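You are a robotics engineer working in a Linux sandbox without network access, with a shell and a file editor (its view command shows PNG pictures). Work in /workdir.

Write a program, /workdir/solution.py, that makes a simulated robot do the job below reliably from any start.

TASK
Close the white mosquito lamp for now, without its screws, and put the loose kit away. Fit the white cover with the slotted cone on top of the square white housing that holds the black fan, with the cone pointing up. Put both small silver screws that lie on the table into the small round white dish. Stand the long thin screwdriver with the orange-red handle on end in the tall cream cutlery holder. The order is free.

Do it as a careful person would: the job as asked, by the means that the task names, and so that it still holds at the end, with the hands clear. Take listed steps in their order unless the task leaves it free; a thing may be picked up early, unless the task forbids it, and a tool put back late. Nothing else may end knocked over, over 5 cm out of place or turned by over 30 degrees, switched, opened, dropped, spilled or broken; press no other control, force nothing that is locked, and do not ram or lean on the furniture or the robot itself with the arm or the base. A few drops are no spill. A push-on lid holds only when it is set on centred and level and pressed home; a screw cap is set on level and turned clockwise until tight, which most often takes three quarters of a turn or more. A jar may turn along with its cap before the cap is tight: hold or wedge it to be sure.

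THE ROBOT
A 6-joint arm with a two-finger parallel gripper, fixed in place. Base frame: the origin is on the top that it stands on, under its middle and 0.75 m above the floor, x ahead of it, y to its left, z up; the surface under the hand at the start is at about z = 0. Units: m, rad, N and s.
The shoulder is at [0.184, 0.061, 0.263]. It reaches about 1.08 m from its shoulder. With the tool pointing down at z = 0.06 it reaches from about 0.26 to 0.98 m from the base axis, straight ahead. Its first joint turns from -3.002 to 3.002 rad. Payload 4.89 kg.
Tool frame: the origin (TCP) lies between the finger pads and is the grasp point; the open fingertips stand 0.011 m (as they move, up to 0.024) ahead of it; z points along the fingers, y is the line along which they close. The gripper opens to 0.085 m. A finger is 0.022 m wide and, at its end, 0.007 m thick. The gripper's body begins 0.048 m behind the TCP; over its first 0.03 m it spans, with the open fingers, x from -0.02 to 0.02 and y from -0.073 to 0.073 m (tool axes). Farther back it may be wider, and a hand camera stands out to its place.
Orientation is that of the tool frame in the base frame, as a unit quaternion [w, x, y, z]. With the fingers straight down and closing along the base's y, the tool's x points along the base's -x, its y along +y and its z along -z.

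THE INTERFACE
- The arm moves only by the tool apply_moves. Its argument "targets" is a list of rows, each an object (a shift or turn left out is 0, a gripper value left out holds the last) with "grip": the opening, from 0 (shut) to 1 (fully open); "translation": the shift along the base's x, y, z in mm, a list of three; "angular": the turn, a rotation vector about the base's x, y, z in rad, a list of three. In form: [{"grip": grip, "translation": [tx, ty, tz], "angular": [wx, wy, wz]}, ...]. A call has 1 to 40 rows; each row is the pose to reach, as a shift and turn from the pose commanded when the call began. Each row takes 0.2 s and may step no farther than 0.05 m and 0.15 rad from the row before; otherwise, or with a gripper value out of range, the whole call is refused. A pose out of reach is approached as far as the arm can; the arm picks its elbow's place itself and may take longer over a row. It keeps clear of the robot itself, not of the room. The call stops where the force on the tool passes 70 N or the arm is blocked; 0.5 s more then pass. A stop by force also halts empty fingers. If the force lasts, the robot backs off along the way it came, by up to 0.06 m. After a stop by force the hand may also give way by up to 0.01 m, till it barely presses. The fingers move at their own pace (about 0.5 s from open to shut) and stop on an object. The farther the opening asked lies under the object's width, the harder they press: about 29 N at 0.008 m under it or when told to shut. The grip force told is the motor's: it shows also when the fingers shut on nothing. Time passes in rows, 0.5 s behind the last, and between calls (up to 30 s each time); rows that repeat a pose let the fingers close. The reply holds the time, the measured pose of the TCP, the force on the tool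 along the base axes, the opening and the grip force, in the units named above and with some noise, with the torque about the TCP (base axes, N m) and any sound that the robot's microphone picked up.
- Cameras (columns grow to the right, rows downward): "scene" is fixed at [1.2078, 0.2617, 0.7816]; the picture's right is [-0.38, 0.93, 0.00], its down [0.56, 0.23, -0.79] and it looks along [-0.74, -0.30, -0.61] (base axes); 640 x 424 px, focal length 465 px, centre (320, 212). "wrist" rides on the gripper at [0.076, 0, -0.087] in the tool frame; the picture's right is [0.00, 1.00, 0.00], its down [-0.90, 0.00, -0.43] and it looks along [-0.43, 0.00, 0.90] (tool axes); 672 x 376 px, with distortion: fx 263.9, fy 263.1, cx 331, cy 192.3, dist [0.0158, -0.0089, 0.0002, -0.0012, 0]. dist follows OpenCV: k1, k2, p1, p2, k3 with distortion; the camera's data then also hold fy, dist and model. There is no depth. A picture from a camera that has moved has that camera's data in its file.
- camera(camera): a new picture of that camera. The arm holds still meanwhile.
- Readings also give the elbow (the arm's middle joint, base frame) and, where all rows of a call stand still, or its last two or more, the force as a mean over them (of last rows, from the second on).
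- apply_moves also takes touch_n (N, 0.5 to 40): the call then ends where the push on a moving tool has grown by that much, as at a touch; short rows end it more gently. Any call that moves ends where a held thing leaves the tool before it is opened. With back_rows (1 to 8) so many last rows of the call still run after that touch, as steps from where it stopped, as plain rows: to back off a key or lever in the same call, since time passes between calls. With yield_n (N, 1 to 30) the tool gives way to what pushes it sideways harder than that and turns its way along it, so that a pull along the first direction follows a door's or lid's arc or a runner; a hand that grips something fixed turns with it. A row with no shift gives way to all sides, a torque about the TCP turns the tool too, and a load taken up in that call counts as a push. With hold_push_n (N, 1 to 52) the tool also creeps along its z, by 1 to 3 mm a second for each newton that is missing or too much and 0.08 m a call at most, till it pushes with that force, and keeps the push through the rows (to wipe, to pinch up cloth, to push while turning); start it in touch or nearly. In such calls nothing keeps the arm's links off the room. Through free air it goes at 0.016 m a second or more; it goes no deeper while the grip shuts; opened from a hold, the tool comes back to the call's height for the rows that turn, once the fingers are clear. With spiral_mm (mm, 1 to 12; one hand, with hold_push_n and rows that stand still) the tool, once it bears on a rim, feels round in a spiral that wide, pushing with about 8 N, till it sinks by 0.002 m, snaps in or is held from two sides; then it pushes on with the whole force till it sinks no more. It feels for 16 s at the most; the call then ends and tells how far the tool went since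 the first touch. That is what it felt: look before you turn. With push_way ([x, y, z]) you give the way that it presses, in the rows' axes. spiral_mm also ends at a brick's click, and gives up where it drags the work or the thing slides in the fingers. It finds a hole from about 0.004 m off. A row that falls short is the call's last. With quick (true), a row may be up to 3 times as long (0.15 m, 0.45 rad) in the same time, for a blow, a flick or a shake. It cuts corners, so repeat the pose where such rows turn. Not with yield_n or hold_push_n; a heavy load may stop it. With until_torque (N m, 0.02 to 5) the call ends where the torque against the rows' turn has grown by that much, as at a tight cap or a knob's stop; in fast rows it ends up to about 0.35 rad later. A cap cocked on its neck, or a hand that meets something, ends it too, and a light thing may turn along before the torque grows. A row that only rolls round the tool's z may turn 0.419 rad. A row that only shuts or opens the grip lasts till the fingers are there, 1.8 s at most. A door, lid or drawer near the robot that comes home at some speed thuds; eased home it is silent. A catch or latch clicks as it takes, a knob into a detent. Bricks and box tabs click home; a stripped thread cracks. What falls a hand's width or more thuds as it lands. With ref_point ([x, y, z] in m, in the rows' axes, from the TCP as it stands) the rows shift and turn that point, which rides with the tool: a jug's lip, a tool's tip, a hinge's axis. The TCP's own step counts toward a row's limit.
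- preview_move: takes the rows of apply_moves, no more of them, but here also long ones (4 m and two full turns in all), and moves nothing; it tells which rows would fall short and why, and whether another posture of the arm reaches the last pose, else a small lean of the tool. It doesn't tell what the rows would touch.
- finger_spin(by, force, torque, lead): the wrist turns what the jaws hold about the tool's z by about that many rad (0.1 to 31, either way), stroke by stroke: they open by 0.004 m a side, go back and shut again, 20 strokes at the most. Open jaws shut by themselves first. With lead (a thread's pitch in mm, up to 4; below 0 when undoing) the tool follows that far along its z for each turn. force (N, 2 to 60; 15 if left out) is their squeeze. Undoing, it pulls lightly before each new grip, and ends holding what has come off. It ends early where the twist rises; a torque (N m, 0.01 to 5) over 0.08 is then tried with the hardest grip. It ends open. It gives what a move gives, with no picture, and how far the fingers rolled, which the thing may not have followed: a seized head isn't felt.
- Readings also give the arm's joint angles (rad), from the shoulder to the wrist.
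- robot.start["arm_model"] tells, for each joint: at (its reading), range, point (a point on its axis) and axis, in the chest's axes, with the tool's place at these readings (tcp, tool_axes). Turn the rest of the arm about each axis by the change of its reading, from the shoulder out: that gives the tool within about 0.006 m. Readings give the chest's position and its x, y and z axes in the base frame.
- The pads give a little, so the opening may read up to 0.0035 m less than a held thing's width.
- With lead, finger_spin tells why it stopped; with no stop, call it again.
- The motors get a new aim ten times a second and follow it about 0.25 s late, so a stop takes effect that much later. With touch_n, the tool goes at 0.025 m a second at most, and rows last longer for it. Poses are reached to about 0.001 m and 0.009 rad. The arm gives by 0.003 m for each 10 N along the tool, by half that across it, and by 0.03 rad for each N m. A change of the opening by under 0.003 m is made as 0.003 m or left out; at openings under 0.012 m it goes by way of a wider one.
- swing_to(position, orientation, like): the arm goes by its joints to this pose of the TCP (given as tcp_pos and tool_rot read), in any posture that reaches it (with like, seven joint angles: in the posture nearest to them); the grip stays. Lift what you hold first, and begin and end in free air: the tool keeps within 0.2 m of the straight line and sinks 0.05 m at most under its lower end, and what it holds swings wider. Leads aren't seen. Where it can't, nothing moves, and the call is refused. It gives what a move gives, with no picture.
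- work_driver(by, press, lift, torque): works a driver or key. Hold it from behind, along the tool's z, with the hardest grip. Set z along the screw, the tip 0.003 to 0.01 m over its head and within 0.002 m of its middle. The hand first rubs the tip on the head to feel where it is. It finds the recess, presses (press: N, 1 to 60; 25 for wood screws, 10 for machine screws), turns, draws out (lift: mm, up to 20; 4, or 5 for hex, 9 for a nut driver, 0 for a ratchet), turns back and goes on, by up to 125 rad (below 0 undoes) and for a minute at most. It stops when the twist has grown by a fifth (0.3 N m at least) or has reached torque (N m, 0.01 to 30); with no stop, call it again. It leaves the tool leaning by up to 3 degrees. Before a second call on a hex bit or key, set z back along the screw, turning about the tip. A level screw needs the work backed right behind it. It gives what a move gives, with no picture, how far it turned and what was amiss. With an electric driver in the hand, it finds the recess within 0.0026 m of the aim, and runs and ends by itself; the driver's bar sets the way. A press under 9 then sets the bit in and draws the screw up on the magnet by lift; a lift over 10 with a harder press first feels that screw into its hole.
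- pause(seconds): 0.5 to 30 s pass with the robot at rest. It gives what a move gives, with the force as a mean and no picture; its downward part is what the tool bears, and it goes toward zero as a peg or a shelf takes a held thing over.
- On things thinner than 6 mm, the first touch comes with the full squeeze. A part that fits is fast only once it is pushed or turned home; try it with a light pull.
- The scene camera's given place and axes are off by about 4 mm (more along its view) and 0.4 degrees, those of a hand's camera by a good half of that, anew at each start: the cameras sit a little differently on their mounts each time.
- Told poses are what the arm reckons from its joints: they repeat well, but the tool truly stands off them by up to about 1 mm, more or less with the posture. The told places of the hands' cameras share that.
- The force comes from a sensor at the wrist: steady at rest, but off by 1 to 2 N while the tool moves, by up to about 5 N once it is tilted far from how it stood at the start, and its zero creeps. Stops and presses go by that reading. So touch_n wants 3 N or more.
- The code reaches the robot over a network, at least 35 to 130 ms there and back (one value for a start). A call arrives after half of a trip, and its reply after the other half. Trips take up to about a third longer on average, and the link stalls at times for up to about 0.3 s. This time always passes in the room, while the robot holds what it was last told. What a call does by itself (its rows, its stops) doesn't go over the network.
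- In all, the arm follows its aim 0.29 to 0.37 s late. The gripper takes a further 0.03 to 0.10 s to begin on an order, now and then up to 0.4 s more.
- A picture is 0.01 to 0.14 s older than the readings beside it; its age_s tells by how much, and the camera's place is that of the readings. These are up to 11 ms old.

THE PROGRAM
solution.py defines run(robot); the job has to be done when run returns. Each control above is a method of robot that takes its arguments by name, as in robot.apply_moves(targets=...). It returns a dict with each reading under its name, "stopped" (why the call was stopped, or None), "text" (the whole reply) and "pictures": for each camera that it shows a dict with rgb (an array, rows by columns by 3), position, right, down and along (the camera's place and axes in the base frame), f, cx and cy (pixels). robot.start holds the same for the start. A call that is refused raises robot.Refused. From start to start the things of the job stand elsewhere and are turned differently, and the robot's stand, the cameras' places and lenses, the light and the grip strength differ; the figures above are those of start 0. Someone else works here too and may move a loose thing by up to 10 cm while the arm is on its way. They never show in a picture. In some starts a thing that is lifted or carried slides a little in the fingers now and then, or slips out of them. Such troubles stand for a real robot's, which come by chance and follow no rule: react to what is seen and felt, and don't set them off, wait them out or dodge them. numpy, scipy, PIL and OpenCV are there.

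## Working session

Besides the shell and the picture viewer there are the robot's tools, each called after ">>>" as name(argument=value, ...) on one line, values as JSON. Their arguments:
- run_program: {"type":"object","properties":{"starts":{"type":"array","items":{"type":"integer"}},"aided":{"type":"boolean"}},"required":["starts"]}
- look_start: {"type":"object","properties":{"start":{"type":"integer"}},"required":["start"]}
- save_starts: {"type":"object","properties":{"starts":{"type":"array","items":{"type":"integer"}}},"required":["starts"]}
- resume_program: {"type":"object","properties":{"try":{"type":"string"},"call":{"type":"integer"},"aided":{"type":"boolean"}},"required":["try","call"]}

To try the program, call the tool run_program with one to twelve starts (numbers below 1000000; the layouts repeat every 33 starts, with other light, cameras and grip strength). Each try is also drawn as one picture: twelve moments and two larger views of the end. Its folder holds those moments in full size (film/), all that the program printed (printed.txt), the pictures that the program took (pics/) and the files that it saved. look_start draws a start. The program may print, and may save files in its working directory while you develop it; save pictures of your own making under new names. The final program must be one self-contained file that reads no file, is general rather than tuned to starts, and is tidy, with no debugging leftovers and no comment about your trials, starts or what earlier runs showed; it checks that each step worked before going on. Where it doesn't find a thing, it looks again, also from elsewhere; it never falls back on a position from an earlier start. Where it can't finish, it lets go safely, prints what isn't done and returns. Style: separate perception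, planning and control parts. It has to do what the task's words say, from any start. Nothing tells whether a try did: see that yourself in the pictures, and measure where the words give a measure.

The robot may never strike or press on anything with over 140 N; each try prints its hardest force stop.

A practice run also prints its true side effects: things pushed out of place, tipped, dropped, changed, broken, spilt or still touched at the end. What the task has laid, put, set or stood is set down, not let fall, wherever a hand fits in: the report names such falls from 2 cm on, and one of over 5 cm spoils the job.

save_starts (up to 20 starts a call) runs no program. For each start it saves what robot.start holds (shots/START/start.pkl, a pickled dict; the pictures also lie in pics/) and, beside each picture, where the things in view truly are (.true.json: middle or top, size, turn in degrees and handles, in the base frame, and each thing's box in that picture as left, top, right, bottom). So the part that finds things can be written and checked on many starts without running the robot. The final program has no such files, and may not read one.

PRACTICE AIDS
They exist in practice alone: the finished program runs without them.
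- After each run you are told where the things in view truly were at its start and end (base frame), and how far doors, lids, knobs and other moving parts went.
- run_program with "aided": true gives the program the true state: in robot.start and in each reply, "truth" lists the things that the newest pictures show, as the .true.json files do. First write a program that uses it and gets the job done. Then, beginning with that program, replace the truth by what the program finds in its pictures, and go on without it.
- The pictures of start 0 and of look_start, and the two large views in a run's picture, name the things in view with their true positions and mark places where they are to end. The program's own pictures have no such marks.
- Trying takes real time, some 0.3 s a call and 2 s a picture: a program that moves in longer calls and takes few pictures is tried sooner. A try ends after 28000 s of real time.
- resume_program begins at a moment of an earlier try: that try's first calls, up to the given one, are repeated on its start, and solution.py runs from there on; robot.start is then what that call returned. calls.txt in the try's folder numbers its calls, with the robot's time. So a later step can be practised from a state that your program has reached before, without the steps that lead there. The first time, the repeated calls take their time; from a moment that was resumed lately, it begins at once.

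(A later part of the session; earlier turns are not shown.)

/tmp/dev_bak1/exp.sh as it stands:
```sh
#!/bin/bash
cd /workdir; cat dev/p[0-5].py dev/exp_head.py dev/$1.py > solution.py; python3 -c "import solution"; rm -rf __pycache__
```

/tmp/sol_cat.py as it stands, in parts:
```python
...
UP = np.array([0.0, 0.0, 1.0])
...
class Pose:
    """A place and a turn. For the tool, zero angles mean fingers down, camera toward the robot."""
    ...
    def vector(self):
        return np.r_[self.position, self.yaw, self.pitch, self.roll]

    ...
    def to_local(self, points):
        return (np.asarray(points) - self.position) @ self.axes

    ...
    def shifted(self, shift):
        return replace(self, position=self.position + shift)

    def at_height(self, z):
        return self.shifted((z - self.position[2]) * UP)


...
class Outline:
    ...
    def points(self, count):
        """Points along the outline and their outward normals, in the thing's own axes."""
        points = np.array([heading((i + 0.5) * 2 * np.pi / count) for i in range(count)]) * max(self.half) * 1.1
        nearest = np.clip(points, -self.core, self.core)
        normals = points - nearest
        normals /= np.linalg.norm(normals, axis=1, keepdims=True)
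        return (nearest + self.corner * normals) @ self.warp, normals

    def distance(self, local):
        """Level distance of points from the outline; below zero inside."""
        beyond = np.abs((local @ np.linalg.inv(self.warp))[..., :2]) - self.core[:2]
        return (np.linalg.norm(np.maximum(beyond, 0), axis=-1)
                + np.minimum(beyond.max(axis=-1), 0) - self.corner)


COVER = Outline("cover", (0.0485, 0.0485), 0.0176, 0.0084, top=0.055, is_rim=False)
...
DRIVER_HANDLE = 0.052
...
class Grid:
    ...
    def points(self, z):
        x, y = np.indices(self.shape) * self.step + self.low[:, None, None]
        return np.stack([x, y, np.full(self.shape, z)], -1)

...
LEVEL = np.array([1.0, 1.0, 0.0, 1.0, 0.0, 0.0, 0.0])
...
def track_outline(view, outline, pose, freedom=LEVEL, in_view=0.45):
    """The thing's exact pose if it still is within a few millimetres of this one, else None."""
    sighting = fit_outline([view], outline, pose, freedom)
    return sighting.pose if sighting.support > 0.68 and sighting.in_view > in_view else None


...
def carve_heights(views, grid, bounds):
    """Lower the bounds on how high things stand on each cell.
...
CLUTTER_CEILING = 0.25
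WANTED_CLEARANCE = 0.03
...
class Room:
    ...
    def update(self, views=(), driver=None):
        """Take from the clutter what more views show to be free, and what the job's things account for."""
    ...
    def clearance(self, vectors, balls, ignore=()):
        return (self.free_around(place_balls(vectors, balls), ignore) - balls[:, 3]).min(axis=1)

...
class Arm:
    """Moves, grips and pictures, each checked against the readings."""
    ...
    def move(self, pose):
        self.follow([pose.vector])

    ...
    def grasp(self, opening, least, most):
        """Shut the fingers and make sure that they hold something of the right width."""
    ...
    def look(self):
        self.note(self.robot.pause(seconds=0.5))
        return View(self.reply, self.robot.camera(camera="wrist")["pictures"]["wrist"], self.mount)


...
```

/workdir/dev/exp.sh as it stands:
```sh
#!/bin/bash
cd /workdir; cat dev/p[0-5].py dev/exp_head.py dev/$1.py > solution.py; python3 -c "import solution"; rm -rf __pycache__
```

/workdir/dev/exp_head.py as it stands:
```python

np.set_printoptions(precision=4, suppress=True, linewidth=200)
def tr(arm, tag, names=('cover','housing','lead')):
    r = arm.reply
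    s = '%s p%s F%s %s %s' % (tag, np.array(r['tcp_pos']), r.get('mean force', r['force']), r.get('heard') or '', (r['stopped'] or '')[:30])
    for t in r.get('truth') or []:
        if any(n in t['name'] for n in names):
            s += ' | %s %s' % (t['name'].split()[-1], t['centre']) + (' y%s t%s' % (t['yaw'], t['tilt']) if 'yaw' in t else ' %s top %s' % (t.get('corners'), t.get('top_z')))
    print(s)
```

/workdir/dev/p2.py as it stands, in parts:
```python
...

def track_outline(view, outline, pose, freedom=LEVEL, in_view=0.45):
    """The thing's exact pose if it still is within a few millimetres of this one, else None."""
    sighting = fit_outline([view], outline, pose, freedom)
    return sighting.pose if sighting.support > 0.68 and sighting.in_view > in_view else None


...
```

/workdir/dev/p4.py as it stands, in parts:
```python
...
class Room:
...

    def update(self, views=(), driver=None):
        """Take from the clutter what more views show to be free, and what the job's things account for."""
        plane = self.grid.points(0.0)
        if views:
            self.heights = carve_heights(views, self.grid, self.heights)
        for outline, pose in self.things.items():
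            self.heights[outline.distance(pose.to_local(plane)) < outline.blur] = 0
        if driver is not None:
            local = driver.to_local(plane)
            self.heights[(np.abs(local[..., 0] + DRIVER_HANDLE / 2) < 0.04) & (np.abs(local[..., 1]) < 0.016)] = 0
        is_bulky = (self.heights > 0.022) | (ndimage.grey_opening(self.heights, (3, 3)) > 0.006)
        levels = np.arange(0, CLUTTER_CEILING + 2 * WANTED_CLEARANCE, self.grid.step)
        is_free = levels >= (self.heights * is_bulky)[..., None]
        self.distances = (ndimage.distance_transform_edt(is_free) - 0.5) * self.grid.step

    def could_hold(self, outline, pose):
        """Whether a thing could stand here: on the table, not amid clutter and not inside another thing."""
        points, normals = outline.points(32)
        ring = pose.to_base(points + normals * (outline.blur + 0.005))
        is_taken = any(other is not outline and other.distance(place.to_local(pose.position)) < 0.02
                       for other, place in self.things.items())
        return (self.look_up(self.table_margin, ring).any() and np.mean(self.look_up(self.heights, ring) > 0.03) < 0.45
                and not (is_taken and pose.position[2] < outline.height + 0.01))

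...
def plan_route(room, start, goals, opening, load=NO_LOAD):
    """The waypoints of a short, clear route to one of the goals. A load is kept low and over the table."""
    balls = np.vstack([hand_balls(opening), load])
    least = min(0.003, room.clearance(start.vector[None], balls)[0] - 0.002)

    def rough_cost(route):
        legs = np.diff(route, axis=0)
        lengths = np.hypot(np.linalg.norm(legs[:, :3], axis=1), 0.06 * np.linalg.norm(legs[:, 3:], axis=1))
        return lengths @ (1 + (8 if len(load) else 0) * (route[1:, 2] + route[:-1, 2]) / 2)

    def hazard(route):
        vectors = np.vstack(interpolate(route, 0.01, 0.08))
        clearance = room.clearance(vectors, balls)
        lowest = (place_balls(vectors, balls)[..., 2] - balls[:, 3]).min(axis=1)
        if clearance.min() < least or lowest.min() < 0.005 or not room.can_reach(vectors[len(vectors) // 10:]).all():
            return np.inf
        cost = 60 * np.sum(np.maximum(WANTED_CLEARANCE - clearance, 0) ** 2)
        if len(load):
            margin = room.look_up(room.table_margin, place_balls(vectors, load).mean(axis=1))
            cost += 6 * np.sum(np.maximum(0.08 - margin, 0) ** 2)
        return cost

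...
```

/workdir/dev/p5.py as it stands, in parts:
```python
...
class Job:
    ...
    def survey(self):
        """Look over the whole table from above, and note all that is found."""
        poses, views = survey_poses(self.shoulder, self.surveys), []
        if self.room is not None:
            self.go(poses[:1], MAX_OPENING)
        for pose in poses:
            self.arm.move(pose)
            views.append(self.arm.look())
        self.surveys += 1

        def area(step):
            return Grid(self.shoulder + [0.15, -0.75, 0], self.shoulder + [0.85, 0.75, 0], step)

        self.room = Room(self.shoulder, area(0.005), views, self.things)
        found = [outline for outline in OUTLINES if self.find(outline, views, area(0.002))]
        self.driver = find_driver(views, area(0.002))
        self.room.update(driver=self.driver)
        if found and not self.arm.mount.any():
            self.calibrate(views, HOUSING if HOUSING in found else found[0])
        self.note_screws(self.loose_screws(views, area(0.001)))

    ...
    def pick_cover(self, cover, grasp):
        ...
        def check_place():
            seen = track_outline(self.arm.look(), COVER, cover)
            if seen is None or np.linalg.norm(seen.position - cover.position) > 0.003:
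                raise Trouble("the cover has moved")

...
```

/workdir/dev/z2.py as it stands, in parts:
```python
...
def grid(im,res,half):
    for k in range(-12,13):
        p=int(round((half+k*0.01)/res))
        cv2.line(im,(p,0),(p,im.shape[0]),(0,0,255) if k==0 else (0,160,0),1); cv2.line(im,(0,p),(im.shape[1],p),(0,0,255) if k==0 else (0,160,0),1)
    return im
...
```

View /workdir/dev/m1.png

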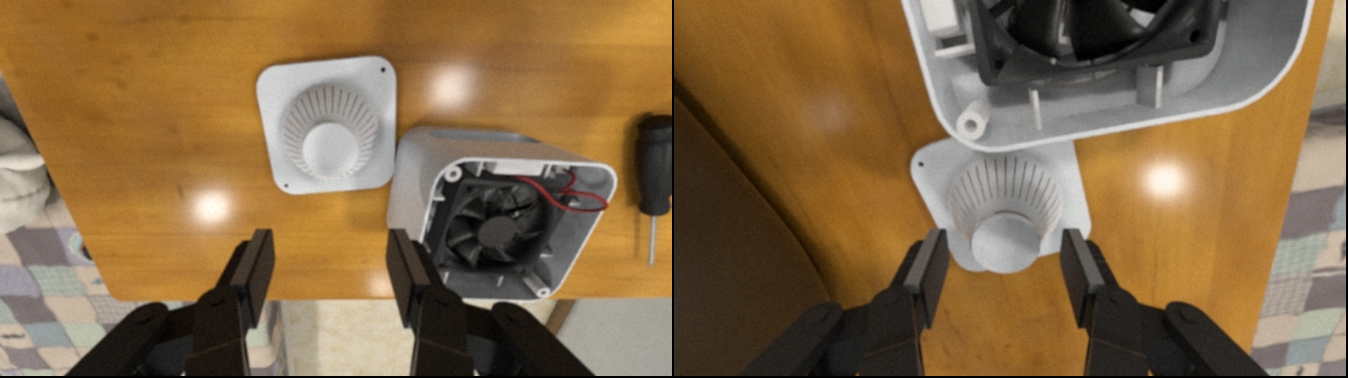

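View /workdir/dev/m2.png

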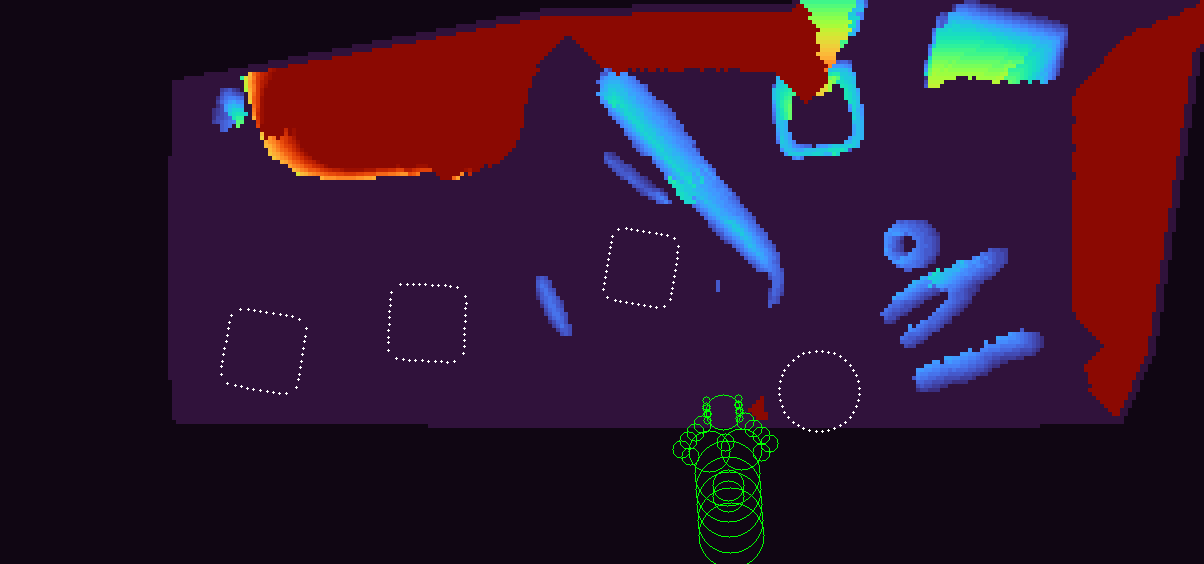

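```bash
cd /workdir && python3 - <<'E'
def sub(f,a,b,n=1):
    s=open(f).read(); assert s.count(a)==n,(f,a,s.count(a)); open(f,'w').write(s.replace(a,b))
p0,p2,p3,p4,p5=['dev/p%d.py'%i for i in (0,2,3,4,5)]
s=open(p4).read(); a=s.index('    def update(self'); b=s.index('    def could_hold')
s=s[:a]+'''    def update(self, views, driver=None):
        """Take from the clutter what the job's things account for, and what these views show to be free."""
        plane = self.grid.points(0.0)
        for outline, pose in self.things.items():
            self.heights[outline.distance(pose.to_local(plane)) < outline.blur] = 0
        if driver is not None:
            local = driver.to_local(plane)
            self.heights[(np.abs(local[..., 0] + DRIVER_HANDLE / 2) < 0.04) & (np.abs(local[..., 1]) < 0.016)] = 0
        self.heights = carve_heights(views, self.grid, self.heights)
        is_free = np.arange(0, CLUTTER_CEILING + 2 * WANTED_CLEARANCE, self.grid.step) >= self.obstacles()[..., None]
        self.distances = (ndimage.distance_transform_edt(is_free) - 0.5) * self.grid.step

    def obstacles(self):
        """The clutter's heights without cords, and without the small blind spots at the table's edge."""
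        patches, _ = ndimage.label(self.heights > CLUTTER_CEILING - self.grid.step)
        is_blind = (patches > 0) & (np.bincount(patches.ravel())[patches] * self.grid.step ** 2 < 0.003)
        heights = np.where(is_blind, 0.01, self.heights)
        return heights * ((heights > 0.022) | (ndimage.grey_opening(heights, (3, 3)) > 0.006))

'''+s[b:]
open(p4,'w').write(s)
sub(p5,"self.room.update(driver=self.driver)","self.room.update(views, self.driver)")
sub(p4,'''    least = min(0.003, room.clearance(start.vector[None], balls)[0] - 0.002)
''','')
sub(p4,'''        clearance = room.clearance(vectors, balls)
        lowest =''','''        clearance = room.clearance(vectors, balls)
        least = min(0.003, room.clearance(route[[0, -1]], balls).min() - 0.002)
        lowest =''')
sub(p2,'''def track_outline(view, outline, pose, freedom=LEVEL, in_view=0.45):''','''def track_outline(view, outline, pose, freedom=LEVEL, in_view=0.45, support=0.68):''')
sub(p2,"sighting.support > 0.68 and","sighting.support > support and")
sub(p5,"seen = track_outline(self.arm.look(), COVER, cover)","seen = track_outline(self.arm.look(), COVER, cover, support=0.5)")
E
cat > dev/e6.py <<'E'
def run(robot):
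    arm = Arm(robot); p = arm.pose
    arm.move(p.at_height(0.0708))
    arm.grasp(0.017, 0.026, 0.036); tr(arm, 'grasp %.4f %s' % (arm.width, arm.reply['grasp_force']), ('cover',))
    arm.move(arm.pose.shifted(0.03 * UP)); tr(arm, 'lift', ('cover',))
    try:
        for k in range(3):
            arm.move(Pose(np.array([0.571, -0.41, 0.176]), 0.8)); tr(arm, 'a %.4f' % arm.width, ('cover',))
            arm.move(Pose(np.array([0.565, -0.345, 0.176]), -0.3)); tr(arm, 'b %.4f' % arm.width, ('cover',))
    except Trouble as t: tr(arm, str(t), ('cover',))
E
dev/exp.sh e6; python3 dev/show.py 020_start22 pick_driver 50 +red +long | grep -v -e check_p -e look_in -e lying| cut -c1-170 | head -30
```

```text
38 pick_dr/go  668.1 144.4 152.7 0 0 w30 F0.1   |641 146 6 y94 t92 |650 -109 2 y90 t86
39 pick_dr/go  723.1 151.8 55.6 4 40 w30 F0.3   |641 146 6 y94 t92 |650 -109 2 y90 t86
42 pick_dr/touch_d/feel  724.2 151.1 25.3 4 40 w30 F1.1  the force on the tool  |641 146 6 y94 t92 |580 -109 2 y90 t86
43 pick_dr  724.2 151.2 26.4 4 40 w30 F0.2   |641 146 6 y94 t92 |580 -109 2 y90 t86
46 pick_dr/take/grasp  724.2 151.3 26.3 4 40 w18 F0.0   |641 146 6 y94 t92
47 pick_dr/take  724.2 151.2 56.2 4 40 w18 F-0.6   |641 146 36 y94 t92
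48 put_dri/go  557.9 46.2 397.1 -9 -39 w18 F0.1   |561 45 312 y81 t171
49 put_dri/touch_d/feel  558.3 45.9 364.5 -9 -39 w18 F0.1   |562 46 279 y81 t171
51 put_dri/look cam 558.3 45.9 364.6 -9 -39 w18 F0.4   |562 46 279 y81 t171 |650 -109 2 y90 t86
52 put_dri/touch_d/feel  557.9 45.8 243.2 -9 -39 w18 F0.7   |562 46 158 y81 t171 |650 -109 2 y90 t86
53 put_dri/touch_d/feel  558.4 45.9 199.1 -9 -39 w18 F1.1  the force on the tool  |562 46 113 y81 t171 |650 -109 2 y90 t86
54 put_dri/let_go/release  558.4 45.9 199.0 -9 -39 w30 F0.9   |565 45 113 y81 t169 |650 -109 2 y90 t86
55 put_dri/let_go  526.7 51.2 257.8 -9 -39 w30 F-0.4   |565 45 113 y81 t169 |650 -109 2 y90 t86
56 go  577.1 48.2 282.3 0 -0 w30 F-0.3   |565 45 113 y81 t169 |650 -109 2 y90 t86
57 go  577.0 48.2 282.2 0 -0 w54 F-0.2   |565 45 113 y81 t169 |650 -109 2 y90 t86
59 look cam 577.0 48.2 282.2 0 -0 w54 F-0.2   |565 45 113 y81 t169 |580 -109 2 y90 t86 |650 -109 2 y90 t86
66 carry_s/go  610.6 -94.6 85.1 23 0 w17 F0.1   |565 45 113 y81 t169 |580 -109 2 y90 t86 |650 -109 2 y90 t86
67 carry_s/go  578.0 -109.1 54.0 9 -0 w17 F0.7   |565 45 113 y81 t169 |580 -109 2 y90 t86 |650 -109 2 y90 t86
68 carry_s/touch_d/feel  577.8 -109.2 24.7 8 -0 w18 F0.8  the force on the tool  |565 45 113 y81 t169 |580 -109 2 y90 t86 |650 -109 2 y90 t86
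69 carry_s/take/grasp  577.9 -109.2 24.7 8 0 w5 F0.5   |565 45 113 y81 t169 |580 -109 2 y87 t85 |650 -109 2 y90 t86
70 carry_s/take  577.8 -109.3 54.5 8 0 w5 F-0.1   |565 45 113 y81 t169 |580 -109 32 y87 t85 |650 -109 2 y90 t86
71 carry_s/lay_scr/go  661.1 29.6 67.5 116 -0 w5 F0.3   |565 45 113 y81 t169 |660 32 45 y-164 t86 |650 -109 2 y90 t86
72 carry_s/lay_scr/go  647.4 306.7 68.0 134 -0 w5 F0.3   |565 45 113 y81 t169 |646 309 46 y-146 t86 |650 -109 2 y90 t86
74 carry_s/lay_scr/look cam 647.5 306.5 68.1 134 -0 w5 F0.3   |565 45 113 y81 t169 |646 308 46 y-146 t86
75 y_s/lay_scr/touch_d/feel  647.5 306.9 28.3 134 -0 w5 F0.3  the force on the tool  |565 45 113 y81 t169 |646 309 6 y-146 t86
76 carry_s/lay_scr  647.7 306.7 29.5 134 -0 w5 F0.2   |565 45 113 y81 t169 |646 309 7 y-146 t86
77 s/lay_scr/let_go/release  647.7 306.8 29.5 134 0 w13 F0.0   |565 45 113 y81 t169 |646 308 6 y-145 t86
78 carry_s/lay_scr/let_go  647.8 306.9 69.3 134 0 w13 F-0.1   |565 45 113 y81 t169 |646 308 6 y-145 t86
87 carry_s/go  686.3 -109.0 85.0 -0 0 w17 F-0.1   |565 45 113 y81 t169 |650 -109 2 y90 t86
```

>>> resume_program(try="020_start22", call=137, aided=true)

```text
start 22: the program ran to its end; ended at 253 s after 5 calls; force stops 0; side effects: cone cover was dropped, not set down; picture: runs/021_start22/film.png
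truly, at the start (base frame, m): slotted cone cover middle [0.509, -0.505, 0.027], turned -4.0 degrees; mosquito lamp housing middle [0.612, -0.219, 0.04], turned 87.0 degrees; small dish middle [0.64, 0.3, 0.011], turned 90.0 degrees; red screwdriver middle [0.641, 0.146, 0.006], turned 94.0 degrees; cutlery holder middle [0.543, 0.05, 0.11], turned 81.0 degrees; vented catch box middle [0.35, 0.27, 0.031], turned 98.0 degrees; insulating tape middle [0.515, 0.385, 0.01], turned 90.0 degrees; hot air brush switch middle [0.45, 0.133, 0.048], slid to -0.0 (shut 0.0, open 0.014); pliers middle [0.581, 0.44, 0.008], turned 127.0 degrees; top third parts cabinet drawer middle [0.489, 0.711, 0.171], slid to 0.0 (shut 0.0, open 0.109); top second parts cabinet drawer middle [0.412, 0.711, 0.171], slid to 0.0 (shut 0.0, open 0.109); wooden box middle [0.288, 0.485, 0.03], turned 76.0 degrees; aa battery middle [0.478, 0.713, 0.16], turned 93.0 degrees; aa battery middle [0.422, 0.713, 0.16], turned 87.0 degrees; nut middle [0.572, 0.692, 0.157], turned 73.0 degrees
truly, at the end (base frame, m): slotted cone cover middle [0.564, -0.367, 0.029], turned -39.0 degrees; mosquito lamp housing middle [0.612, -0.219, 0.04], turned 87.0 degrees; small dish middle [0.64, 0.3, 0.011], turned 90.0 degrees; red screwdriver middle [0.565, 0.045, 0.113], turned 81.0 degrees; cutlery holder middle [0.543, 0.05, 0.11], turned 81.0 degrees; cook button middle [0.402, -0.364, 0.186], slid to -0.0 (shut 0.0, open 0.002); warm button middle [0.382, -0.386, 0.186], slid to -0.0 (shut 0.0, open 0.002); fan rotor middle [0.611, -0.218, 0.066], turned to 5.7 degrees (shut 0.0, open 360.0); lamp fan middle [0.611, -0.218, 0.065], turned 84.0 degrees; fan lead middle [0.581, -0.195, 0.08]; rice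 cooker lid middle [0.3, -0.279, 0.173], turned to 0.1 degrees (shut 0.0, open 88.0); rice cooker middle [0.299, -0.276, 0.079], turned 97.0 degrees; rice cooker handle middle [0.284, -0.155, 0.13], turned to -0.0 degrees (shut 0.0, open 98.0); black screwdriver middle [0.625, -0.047, 0.011], turned -64.0 degrees
truly, parts that move: hot air brush switch slides from 0 (shut) to 14 (open) mm: -0 at the start, -0 to -0 on the way, -0 at the end; top third parts cabinet drawer slides from 0 (shut) to 109 (open) mm: 0 at the start, 0 to 0 on the way, 0 at the end; top second parts cabinet drawer slides from 0 (shut) to 109 (open) mm: 0 at the start, 0 to 0 on the way, 0 at the end; cook button slides from 0 (shut) to 2 (open) mm: -0 at the start, -0 to -0 on the way, -0 at the end; warm button slides from 0 (shut) to 2 (open) mm: -0 at the start, -0 to -0 on the way, -0 at the end; rice cooker lid turns from 0 (shut) to 88 (open) degrees: 0.1 at the start, 0.1 to 0.1 on the way, 0.1 at the end; stop button slides from 0 (shut) to 2 (open) mm: -0 at the start, -0 to -0 on the way, -0 at the end; rice cooker handle turns from 0 (shut) to 98 (open) degrees: -0 at the start, -0 to -0 on the way, -0 at the end
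grasp 0.0323 30.6 p[ 0.57   -0.4369  0.0715] F[-0.44, -0.06, 1.78]   | cover [0.57, -0.436, 0.028] y-4.0 t0
lift p[ 0.5696 -0.4372  0.1018] F[-0.3, -0.2, -0.6]   | cover [0.57, -0.437, 0.058] y-4.0 t0
it slipped out of the fingers p[ 0.5711 -0.4103  0.1758] F[-0.7, -0.5, -0.8] thud stopped in row 7: the held thi | cover [0.564, -0.368, 0.029] y-39.0 t1
```

```bash
cd /workdir && ls && ls dev && wc -l dev/p*.py && cat dev/build.sh
```

```text
dev
pics
runs
shots
solution.py
start0
base.py
build.sh
dishset.py
e1.py
e2.py
e3.py
e4.py
e5.py
e6.py
exp.sh
exp_head.py
geo.py
inhand.py
lib.py
m1.png
m2.png
mont.py
mounts.pkl
mp.py
p0.py
p1.py
p2.py
p3.py
p4.py
p5.py
replay.py
seatsum.py
shim.py
show.py
sq.py
summ.py
t1.py
t2.py
t3.py
t4.py
t5.py
t6.py
t7.py
tags.py
z1.py
z2.py
z3.py
  198 dev/p0.py
   98 dev/p1.py
  170 dev/p2.py
  210 dev/p3.py
  289 dev/p4.py
  484 dev/p5.py
 1449 total
#!/bin/bash
cd /workdir; cat dev/p[0-5].py > solution.py; [ "$1" = final ] || cat dev/shim.py >> solution.py; python3 -m pyflakes solution.py 2>/dev/null; python3 -c "import solution" && wc -l solution.py; rm -rf __pycache__
```

```bash
cd /workdir && cat dev/p0.py dev/p1.py
```

```text
"""Close the mosquito lamp, put its two screws into the dish, stand the screwdriver in the holder.

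Units are metres, radians and newtons, in the robot's base frame, whose z = 0 is the table top.
The parts are: the known shapes, perception, planning, control, and the job that ties them up.
"""
from dataclasses import dataclass, replace
from itertools import chain, product

import cv2
import numpy as np
from scipy import ndimage
from scipy.optimize import least_squares
from scipy.spatial.transform import Rotation

UP = np.array([0.0, 0.0, 1.0])
TOOL_DOWN = np.diag([-1.0, 1.0, -1.0])


class Trouble(Exception):
    """A step did not work out."""


class Lost(Trouble):
    """A thing is not where it was thought to be."""


def heading(angle):
    """The level unit vector at this angle from the base's x."""
    return np.array([np.cos(angle), np.sin(angle), 0.0])


def wrap(angle, period=2 * np.pi):
    return (angle + period / 2) % period - period / 2


def turn(yaw, pitch=0.0, roll=0.0):
    return Rotation.from_euler("ZYX", [yaw, pitch, roll]).as_matrix()


@dataclass(frozen=True)
class Pose:
    """A place and a turn. For the tool, zero angles mean fingers down, camera toward the robot."""
    position: np.ndarray
    yaw: float = 0.0
    pitch: float = 0.0
    roll: float = 0.0

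    @classmethod
    def from_axes(cls, position, axes):
        return cls(np.array(position, float), *Rotation.from_matrix(axes).as_euler("ZYX"))

    @classmethod
    def from_vector(cls, vector):
        return cls(np.array(vector[:3], float), *vector[3:])

    @classmethod
    def of_tool(cls, reply):
        w, x, y, z = reply["tool_rot"]
        return cls.from_axes(reply["tcp_pos"], Rotation.from_quat([x, y, z, w]).as_matrix() @ TOOL_DOWN)

    @property
    def axes(self):
        return turn(self.yaw, self.pitch, self.roll)

    @property
    def vector(self):
        return np.r_[self.position, self.yaw, self.pitch, self.roll]

    def to_base(self, points):
        return np.asarray(points) @ self.axes.T + self.position

    def to_local(self, points):
        return (np.asarray(points) - self.position) @ self.axes

    def compose(self, local):
        """The pose in the base frame of one that is given in this pose's axes."""
        return Pose.from_axes(self.to_base(local.position), self.axes @ local.axes)

    def relate(self, other):
        """Another pose in this pose's axes."""
        return Pose.from_axes(self.to_local(other.position), self.axes.T @ other.axes)

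    def shifted(self, shift):
        return replace(self, position=self.position + shift)

    def at_height(self, z):
        return self.shifted((z - self.position[2]) * UP)


# ----------------------------------------------------------------------------------------------
# Shapes of the hand and of the things
# ----------------------------------------------------------------------------------------------
# Points of the hand are given in the axes of its Pose: x away from the camera, y along the
# closing line, z back from the fingertips.

MAX_OPENING = 0.085
PAD_HALF_WIDTH = 0.011
CAMERA_PLACE = np.array([-0.076, 0.0, 0.087])
CAMERA_LEAN = 0.445
WRIST_BACK = 0.242
WRIST_AHEAD = 0.1
WRIST_ASIDE = 0.133


def fingertip_reach(opening):
    """How far the fingertips stand ahead of the TCP."""
    return float(np.interp(opening, [0.017, 0.032, 0.051, 0.085], [0.0241, 0.0234, 0.0207, 0.0108]))


def finger_corners(opening, side):
    """Corners of two hulls that together hold one finger: its pad and its links."""
    inner, tip = opening / 2, -fingertip_reach(opening)
    pad = [(inner, tip), (inner + 0.008, tip), (inner + 0.014, tip + 0.036), (inner, tip + 0.045)]
    links = [(inner, tip + 0.036), (inner + 0.024, tip + 0.038), (0.066 + inner / 5, 0.062), (0.004, 0.062)]
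    return [np.array([(x, side * y, z) for y, z in part for x in (-half, half)])
            for part, half in ((pad, PAD_HALF_WIDTH), (links, 0.018))]


def hand_balls(opening):
    """Balls (x, y, z, radius) that together fill the hand, its camera and the wrist."""
    inner, tip = opening / 2, -fingertip_reach(opening)
    balls = [(0, 0, z, 0.042) for z in np.arange(0.12, 0.25, 0.03)]
    balls += [(-0.08, 0, 0.096, 0.023), (-0.05, 0, 0.118, 0.012), (0.043, 0, 0.092, 0.021), (0.043, 0, 0.112, 0.021)]
    for side in (-1, 1):
        balls += [(x, side * (inner + 0.005), tip + z, 0.006) for x in (-0.006, 0.006) for z in (0.006, 0.018, 0.03)]
        balls += [(0, side * y, z, 0.012) for y, z in np.linspace((inner + 0.012, tip + 0.044),
                                                                  (0.051 + inner / 4, 0.066), 4)]
        balls += [(0, side * 0.02, 0.075, 0.027), (0, side * (0.035 + inner / 1.6), 0.082, 0.012)]
    return np.array(balls)


@dataclass(frozen=True)
class Outline:
    """The level, rounded rectangle by which a thing is recognised: a plate's edge or a wall's rim."""
    name: str
    half: tuple
    corner: float
    height: float
    top: float
    is_rim: bool
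    dark_middle: bool = False
    squeeze: float = 0.0
    squeeze_yaw: float = 0.0

    @property
    def warp(self):
        """The map that narrows the outline as the fingers squeeze it."""
        return np.eye(3) - self.squeeze * np.outer(heading(self.squeeze_yaw), heading(self.squeeze_yaw))

    @property
    def core(self):
        return np.array([self.half[0] - self.corner, self.half[1] - self.corner, 0.0])

    @property
    def blur(self):
        """How much wider the thing may seem on a map that is made from its silhouettes."""
        return 0.02 + self.top / 12

    @property
    def yaws(self):
        """The turns in which the outline looks different."""
        if not self.core.any():
            return np.zeros(1)
        return np.radians(np.arange(0, 90 if self.half[0] == self.half[1] else 180, 5))

    def points(self, count):
        """Points along the outline and their outward normals, in the thing's own axes."""
        points = np.array([heading((i + 0.5) * 2 * np.pi / count) for i in range(count)]) * max(self.half) * 1.1
        nearest = np.clip(points, -self.core, self.core)
        normals = points - nearest
        normals /= np.linalg.norm(normals, axis=1, keepdims=True)
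        return (nearest + self.corner * normals) @ self.warp, normals

    def distance(self, local):
        """Level distance of points from the outline; below zero inside."""
        beyond = np.abs((local @ np.linalg.inv(self.warp))[..., :2]) - self.core[:2]
        return (np.linalg.norm(np.maximum(beyond, 0), axis=-1)
                + np.minimum(beyond.max(axis=-1), 0) - self.corner)


COVER = Outline("cover", (0.0485, 0.0485), 0.0176, 0.0084, top=0.055, is_rim=False)
HOUSING = Outline("housing", (0.0475, 0.0475), 0.0163, 0.0799, top=0.082, is_rim=True, dark_middle=True)
HOLDER = Outline("holder", (0.0453, 0.0423), 0.0153, 0.1791, top=0.207, is_rim=True)
DISH = Outline("dish", (0.0505, 0.0505), 0.0505, 0.0218, top=0.023, is_rim=False)
OUTLINES = (HOUSING, HOLDER, DISH, COVER)

COVER_LIP = 0.006
COVER_SEATED = HOUSING.height - COVER_LIP + COVER.height
HOLE_OFFSET = 0.0397
KNOB_WIDTH = 0.0329
HOLDER_FLOOR = 0.022
DISH_FLOOR = 0.004
SCREW_COUNT = 2
SCREW_LENGTH = 0.024
DRIVER_LENGTH = 0.185
DRIVER_HANDLE = 0.052
DRIVER_AXIS_HEIGHT = 0.009
DRIVER_DROOP = 0.035


# ----------------------------------------------------------------------------------------------
# Perception
# ----------------------------------------------------------------------------------------------

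class View:
    """One picture of the wrist camera. The mount's error (shift, turn) is shared by all views."""

    def __init__(self, reply, picture, mount):
        self.mount = mount
        self.tool = Pose.of_tool(reply)
        self.told_centre = np.array(picture["position"], float)
        self.told_axes = Rotation.from_matrix(
            np.column_stack([picture["right"], picture["down"], picture["along"]])).as_matrix()
        self.lens = np.array([[picture["f"], 0, picture["cx"]], [0, picture["fy"], picture["cy"]], [0, 0, 1]])
        self.distortion = np.array(picture["dist"], float)
        rgb = picture["rgb"].astype(np.float32)
        red, green, self.blue = cv2.split(rgb)
        self.grey = (red + green + self.blue) / 3
        self.paleness = (self.blue + 1) / (3 * self.grey + 3)
        self.redness = (red - green) / (3 * self.grey + 30)
        self.clear = np.ones(rgb.shape[:2], np.uint8)
        for side in (-1, 1):
            for corners in finger_corners(reply["width"], side):
                self.blank(self.tool.to_base(corners))

    @property
    def centre(self):
        return self.told_centre + self.told_axes @ self.mount[:3]

    @property
    def axes(self):
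        return self.told_axes @ Rotation.from_rotvec(self.mount[3:]).as_matrix()

    def blank(self, corners):
        """Leave out what the hull of these points hides."""
        hull = cv2.convexHull(np.round(self.project(corners)).astype(np.int32))
        cv2.fillConvexPoly(self.clear, hull, 0)
        cv2.polylines(self.clear, [hull], True, 0, 8)

    def project(self, points):
        local = (points - self.centre) @ self.axes
        depth = np.maximum(local[..., 2], 1e-3)
        x, y = np.clip(local[..., 0] / depth, -2, 2), np.clip(local[..., 1] / depth, -2, 2)
        k1, k2, p1, p2, k3 = self.distortion
        r = np.minimum(x * x + y * y, 3)
        gain = 1 + r * (k1 + r * (k2 + r * k3))
        u = x * gain + 2 * p1 * x * y + p2 * (r + 2 * x * x)
        v = y * gain + 2 * p2 * x * y + p1 * (r + 2 * y * y)
        return np.stack([u, v], -1) * self.lens.diagonal()[:2] + self.lens[:2, 2]

    def sights(self, points):
        """Lines of sight to points, in the camera's own axes."""
        return (points - self.centre) @ self.axes

    def meet(self, sights, plane):
        """Where lines of sight meet the x-y plane of a pose, in that pose's axes."""
        origin, rays = plane.to_local(self.centre), sights @ self.axes.T @ plane.axes
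        return origin - rays * origin[2] / rays[:, 2:]

    def pixel_size(self, point):
        return np.linalg.norm(point - self.centre) / self.lens[0, 0]

    def is_steep(self, points):
        """Whether points are seen from well above."""
        rays = self.centre - points
        return rays[..., 2] > 0.55 * np.linalg.norm(rays, axis=-1)

    def from_above(self, points, image):
        """Like sample, but only where the points are seen steeply."""
        return np.where(self.is_steep(points), self.sample(points, image), np.float32(np.nan))

    def sample(self, points, image):
        """The image's values at a two-dimensional array of points; NaN where they aren't seen."""
        u, v = np.moveaxis(self.project(points).astype(np.float32), -1, 0).copy()
        values = cv2.remap(image, u, v, cv2.INTER_CUBIC, borderMode=cv2.BORDER_REPLICATE)
        values[cv2.remap(self.clear, u, v, cv2.INTER_NEAREST) == 0] = np.nan
        return values


class Grid:
    """A level raster of points; rows run along the base's x and columns along its y."""

    def __init__(self, low, high, step):
        self.low, self.step = np.array(low[:2], float), step
        self.shape = tuple(np.ceil((np.array(high[:2]) - self.low) / step).astype(int) + 1)

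    @classmethod
    def around(cls, point, radius, step):
        return cls(point[:2] - radius, point[:2] + radius, step)

    def points(self, z):
        x, y = np.indices(self.shape) * self.step + self.low[:, None, None]
        return np.stack([x, y, np.full(self.shape, z)], -1)

    def place(self, cell, z):
        return np.r_[self.low + np.asarray(cell) * self.step, z]
```

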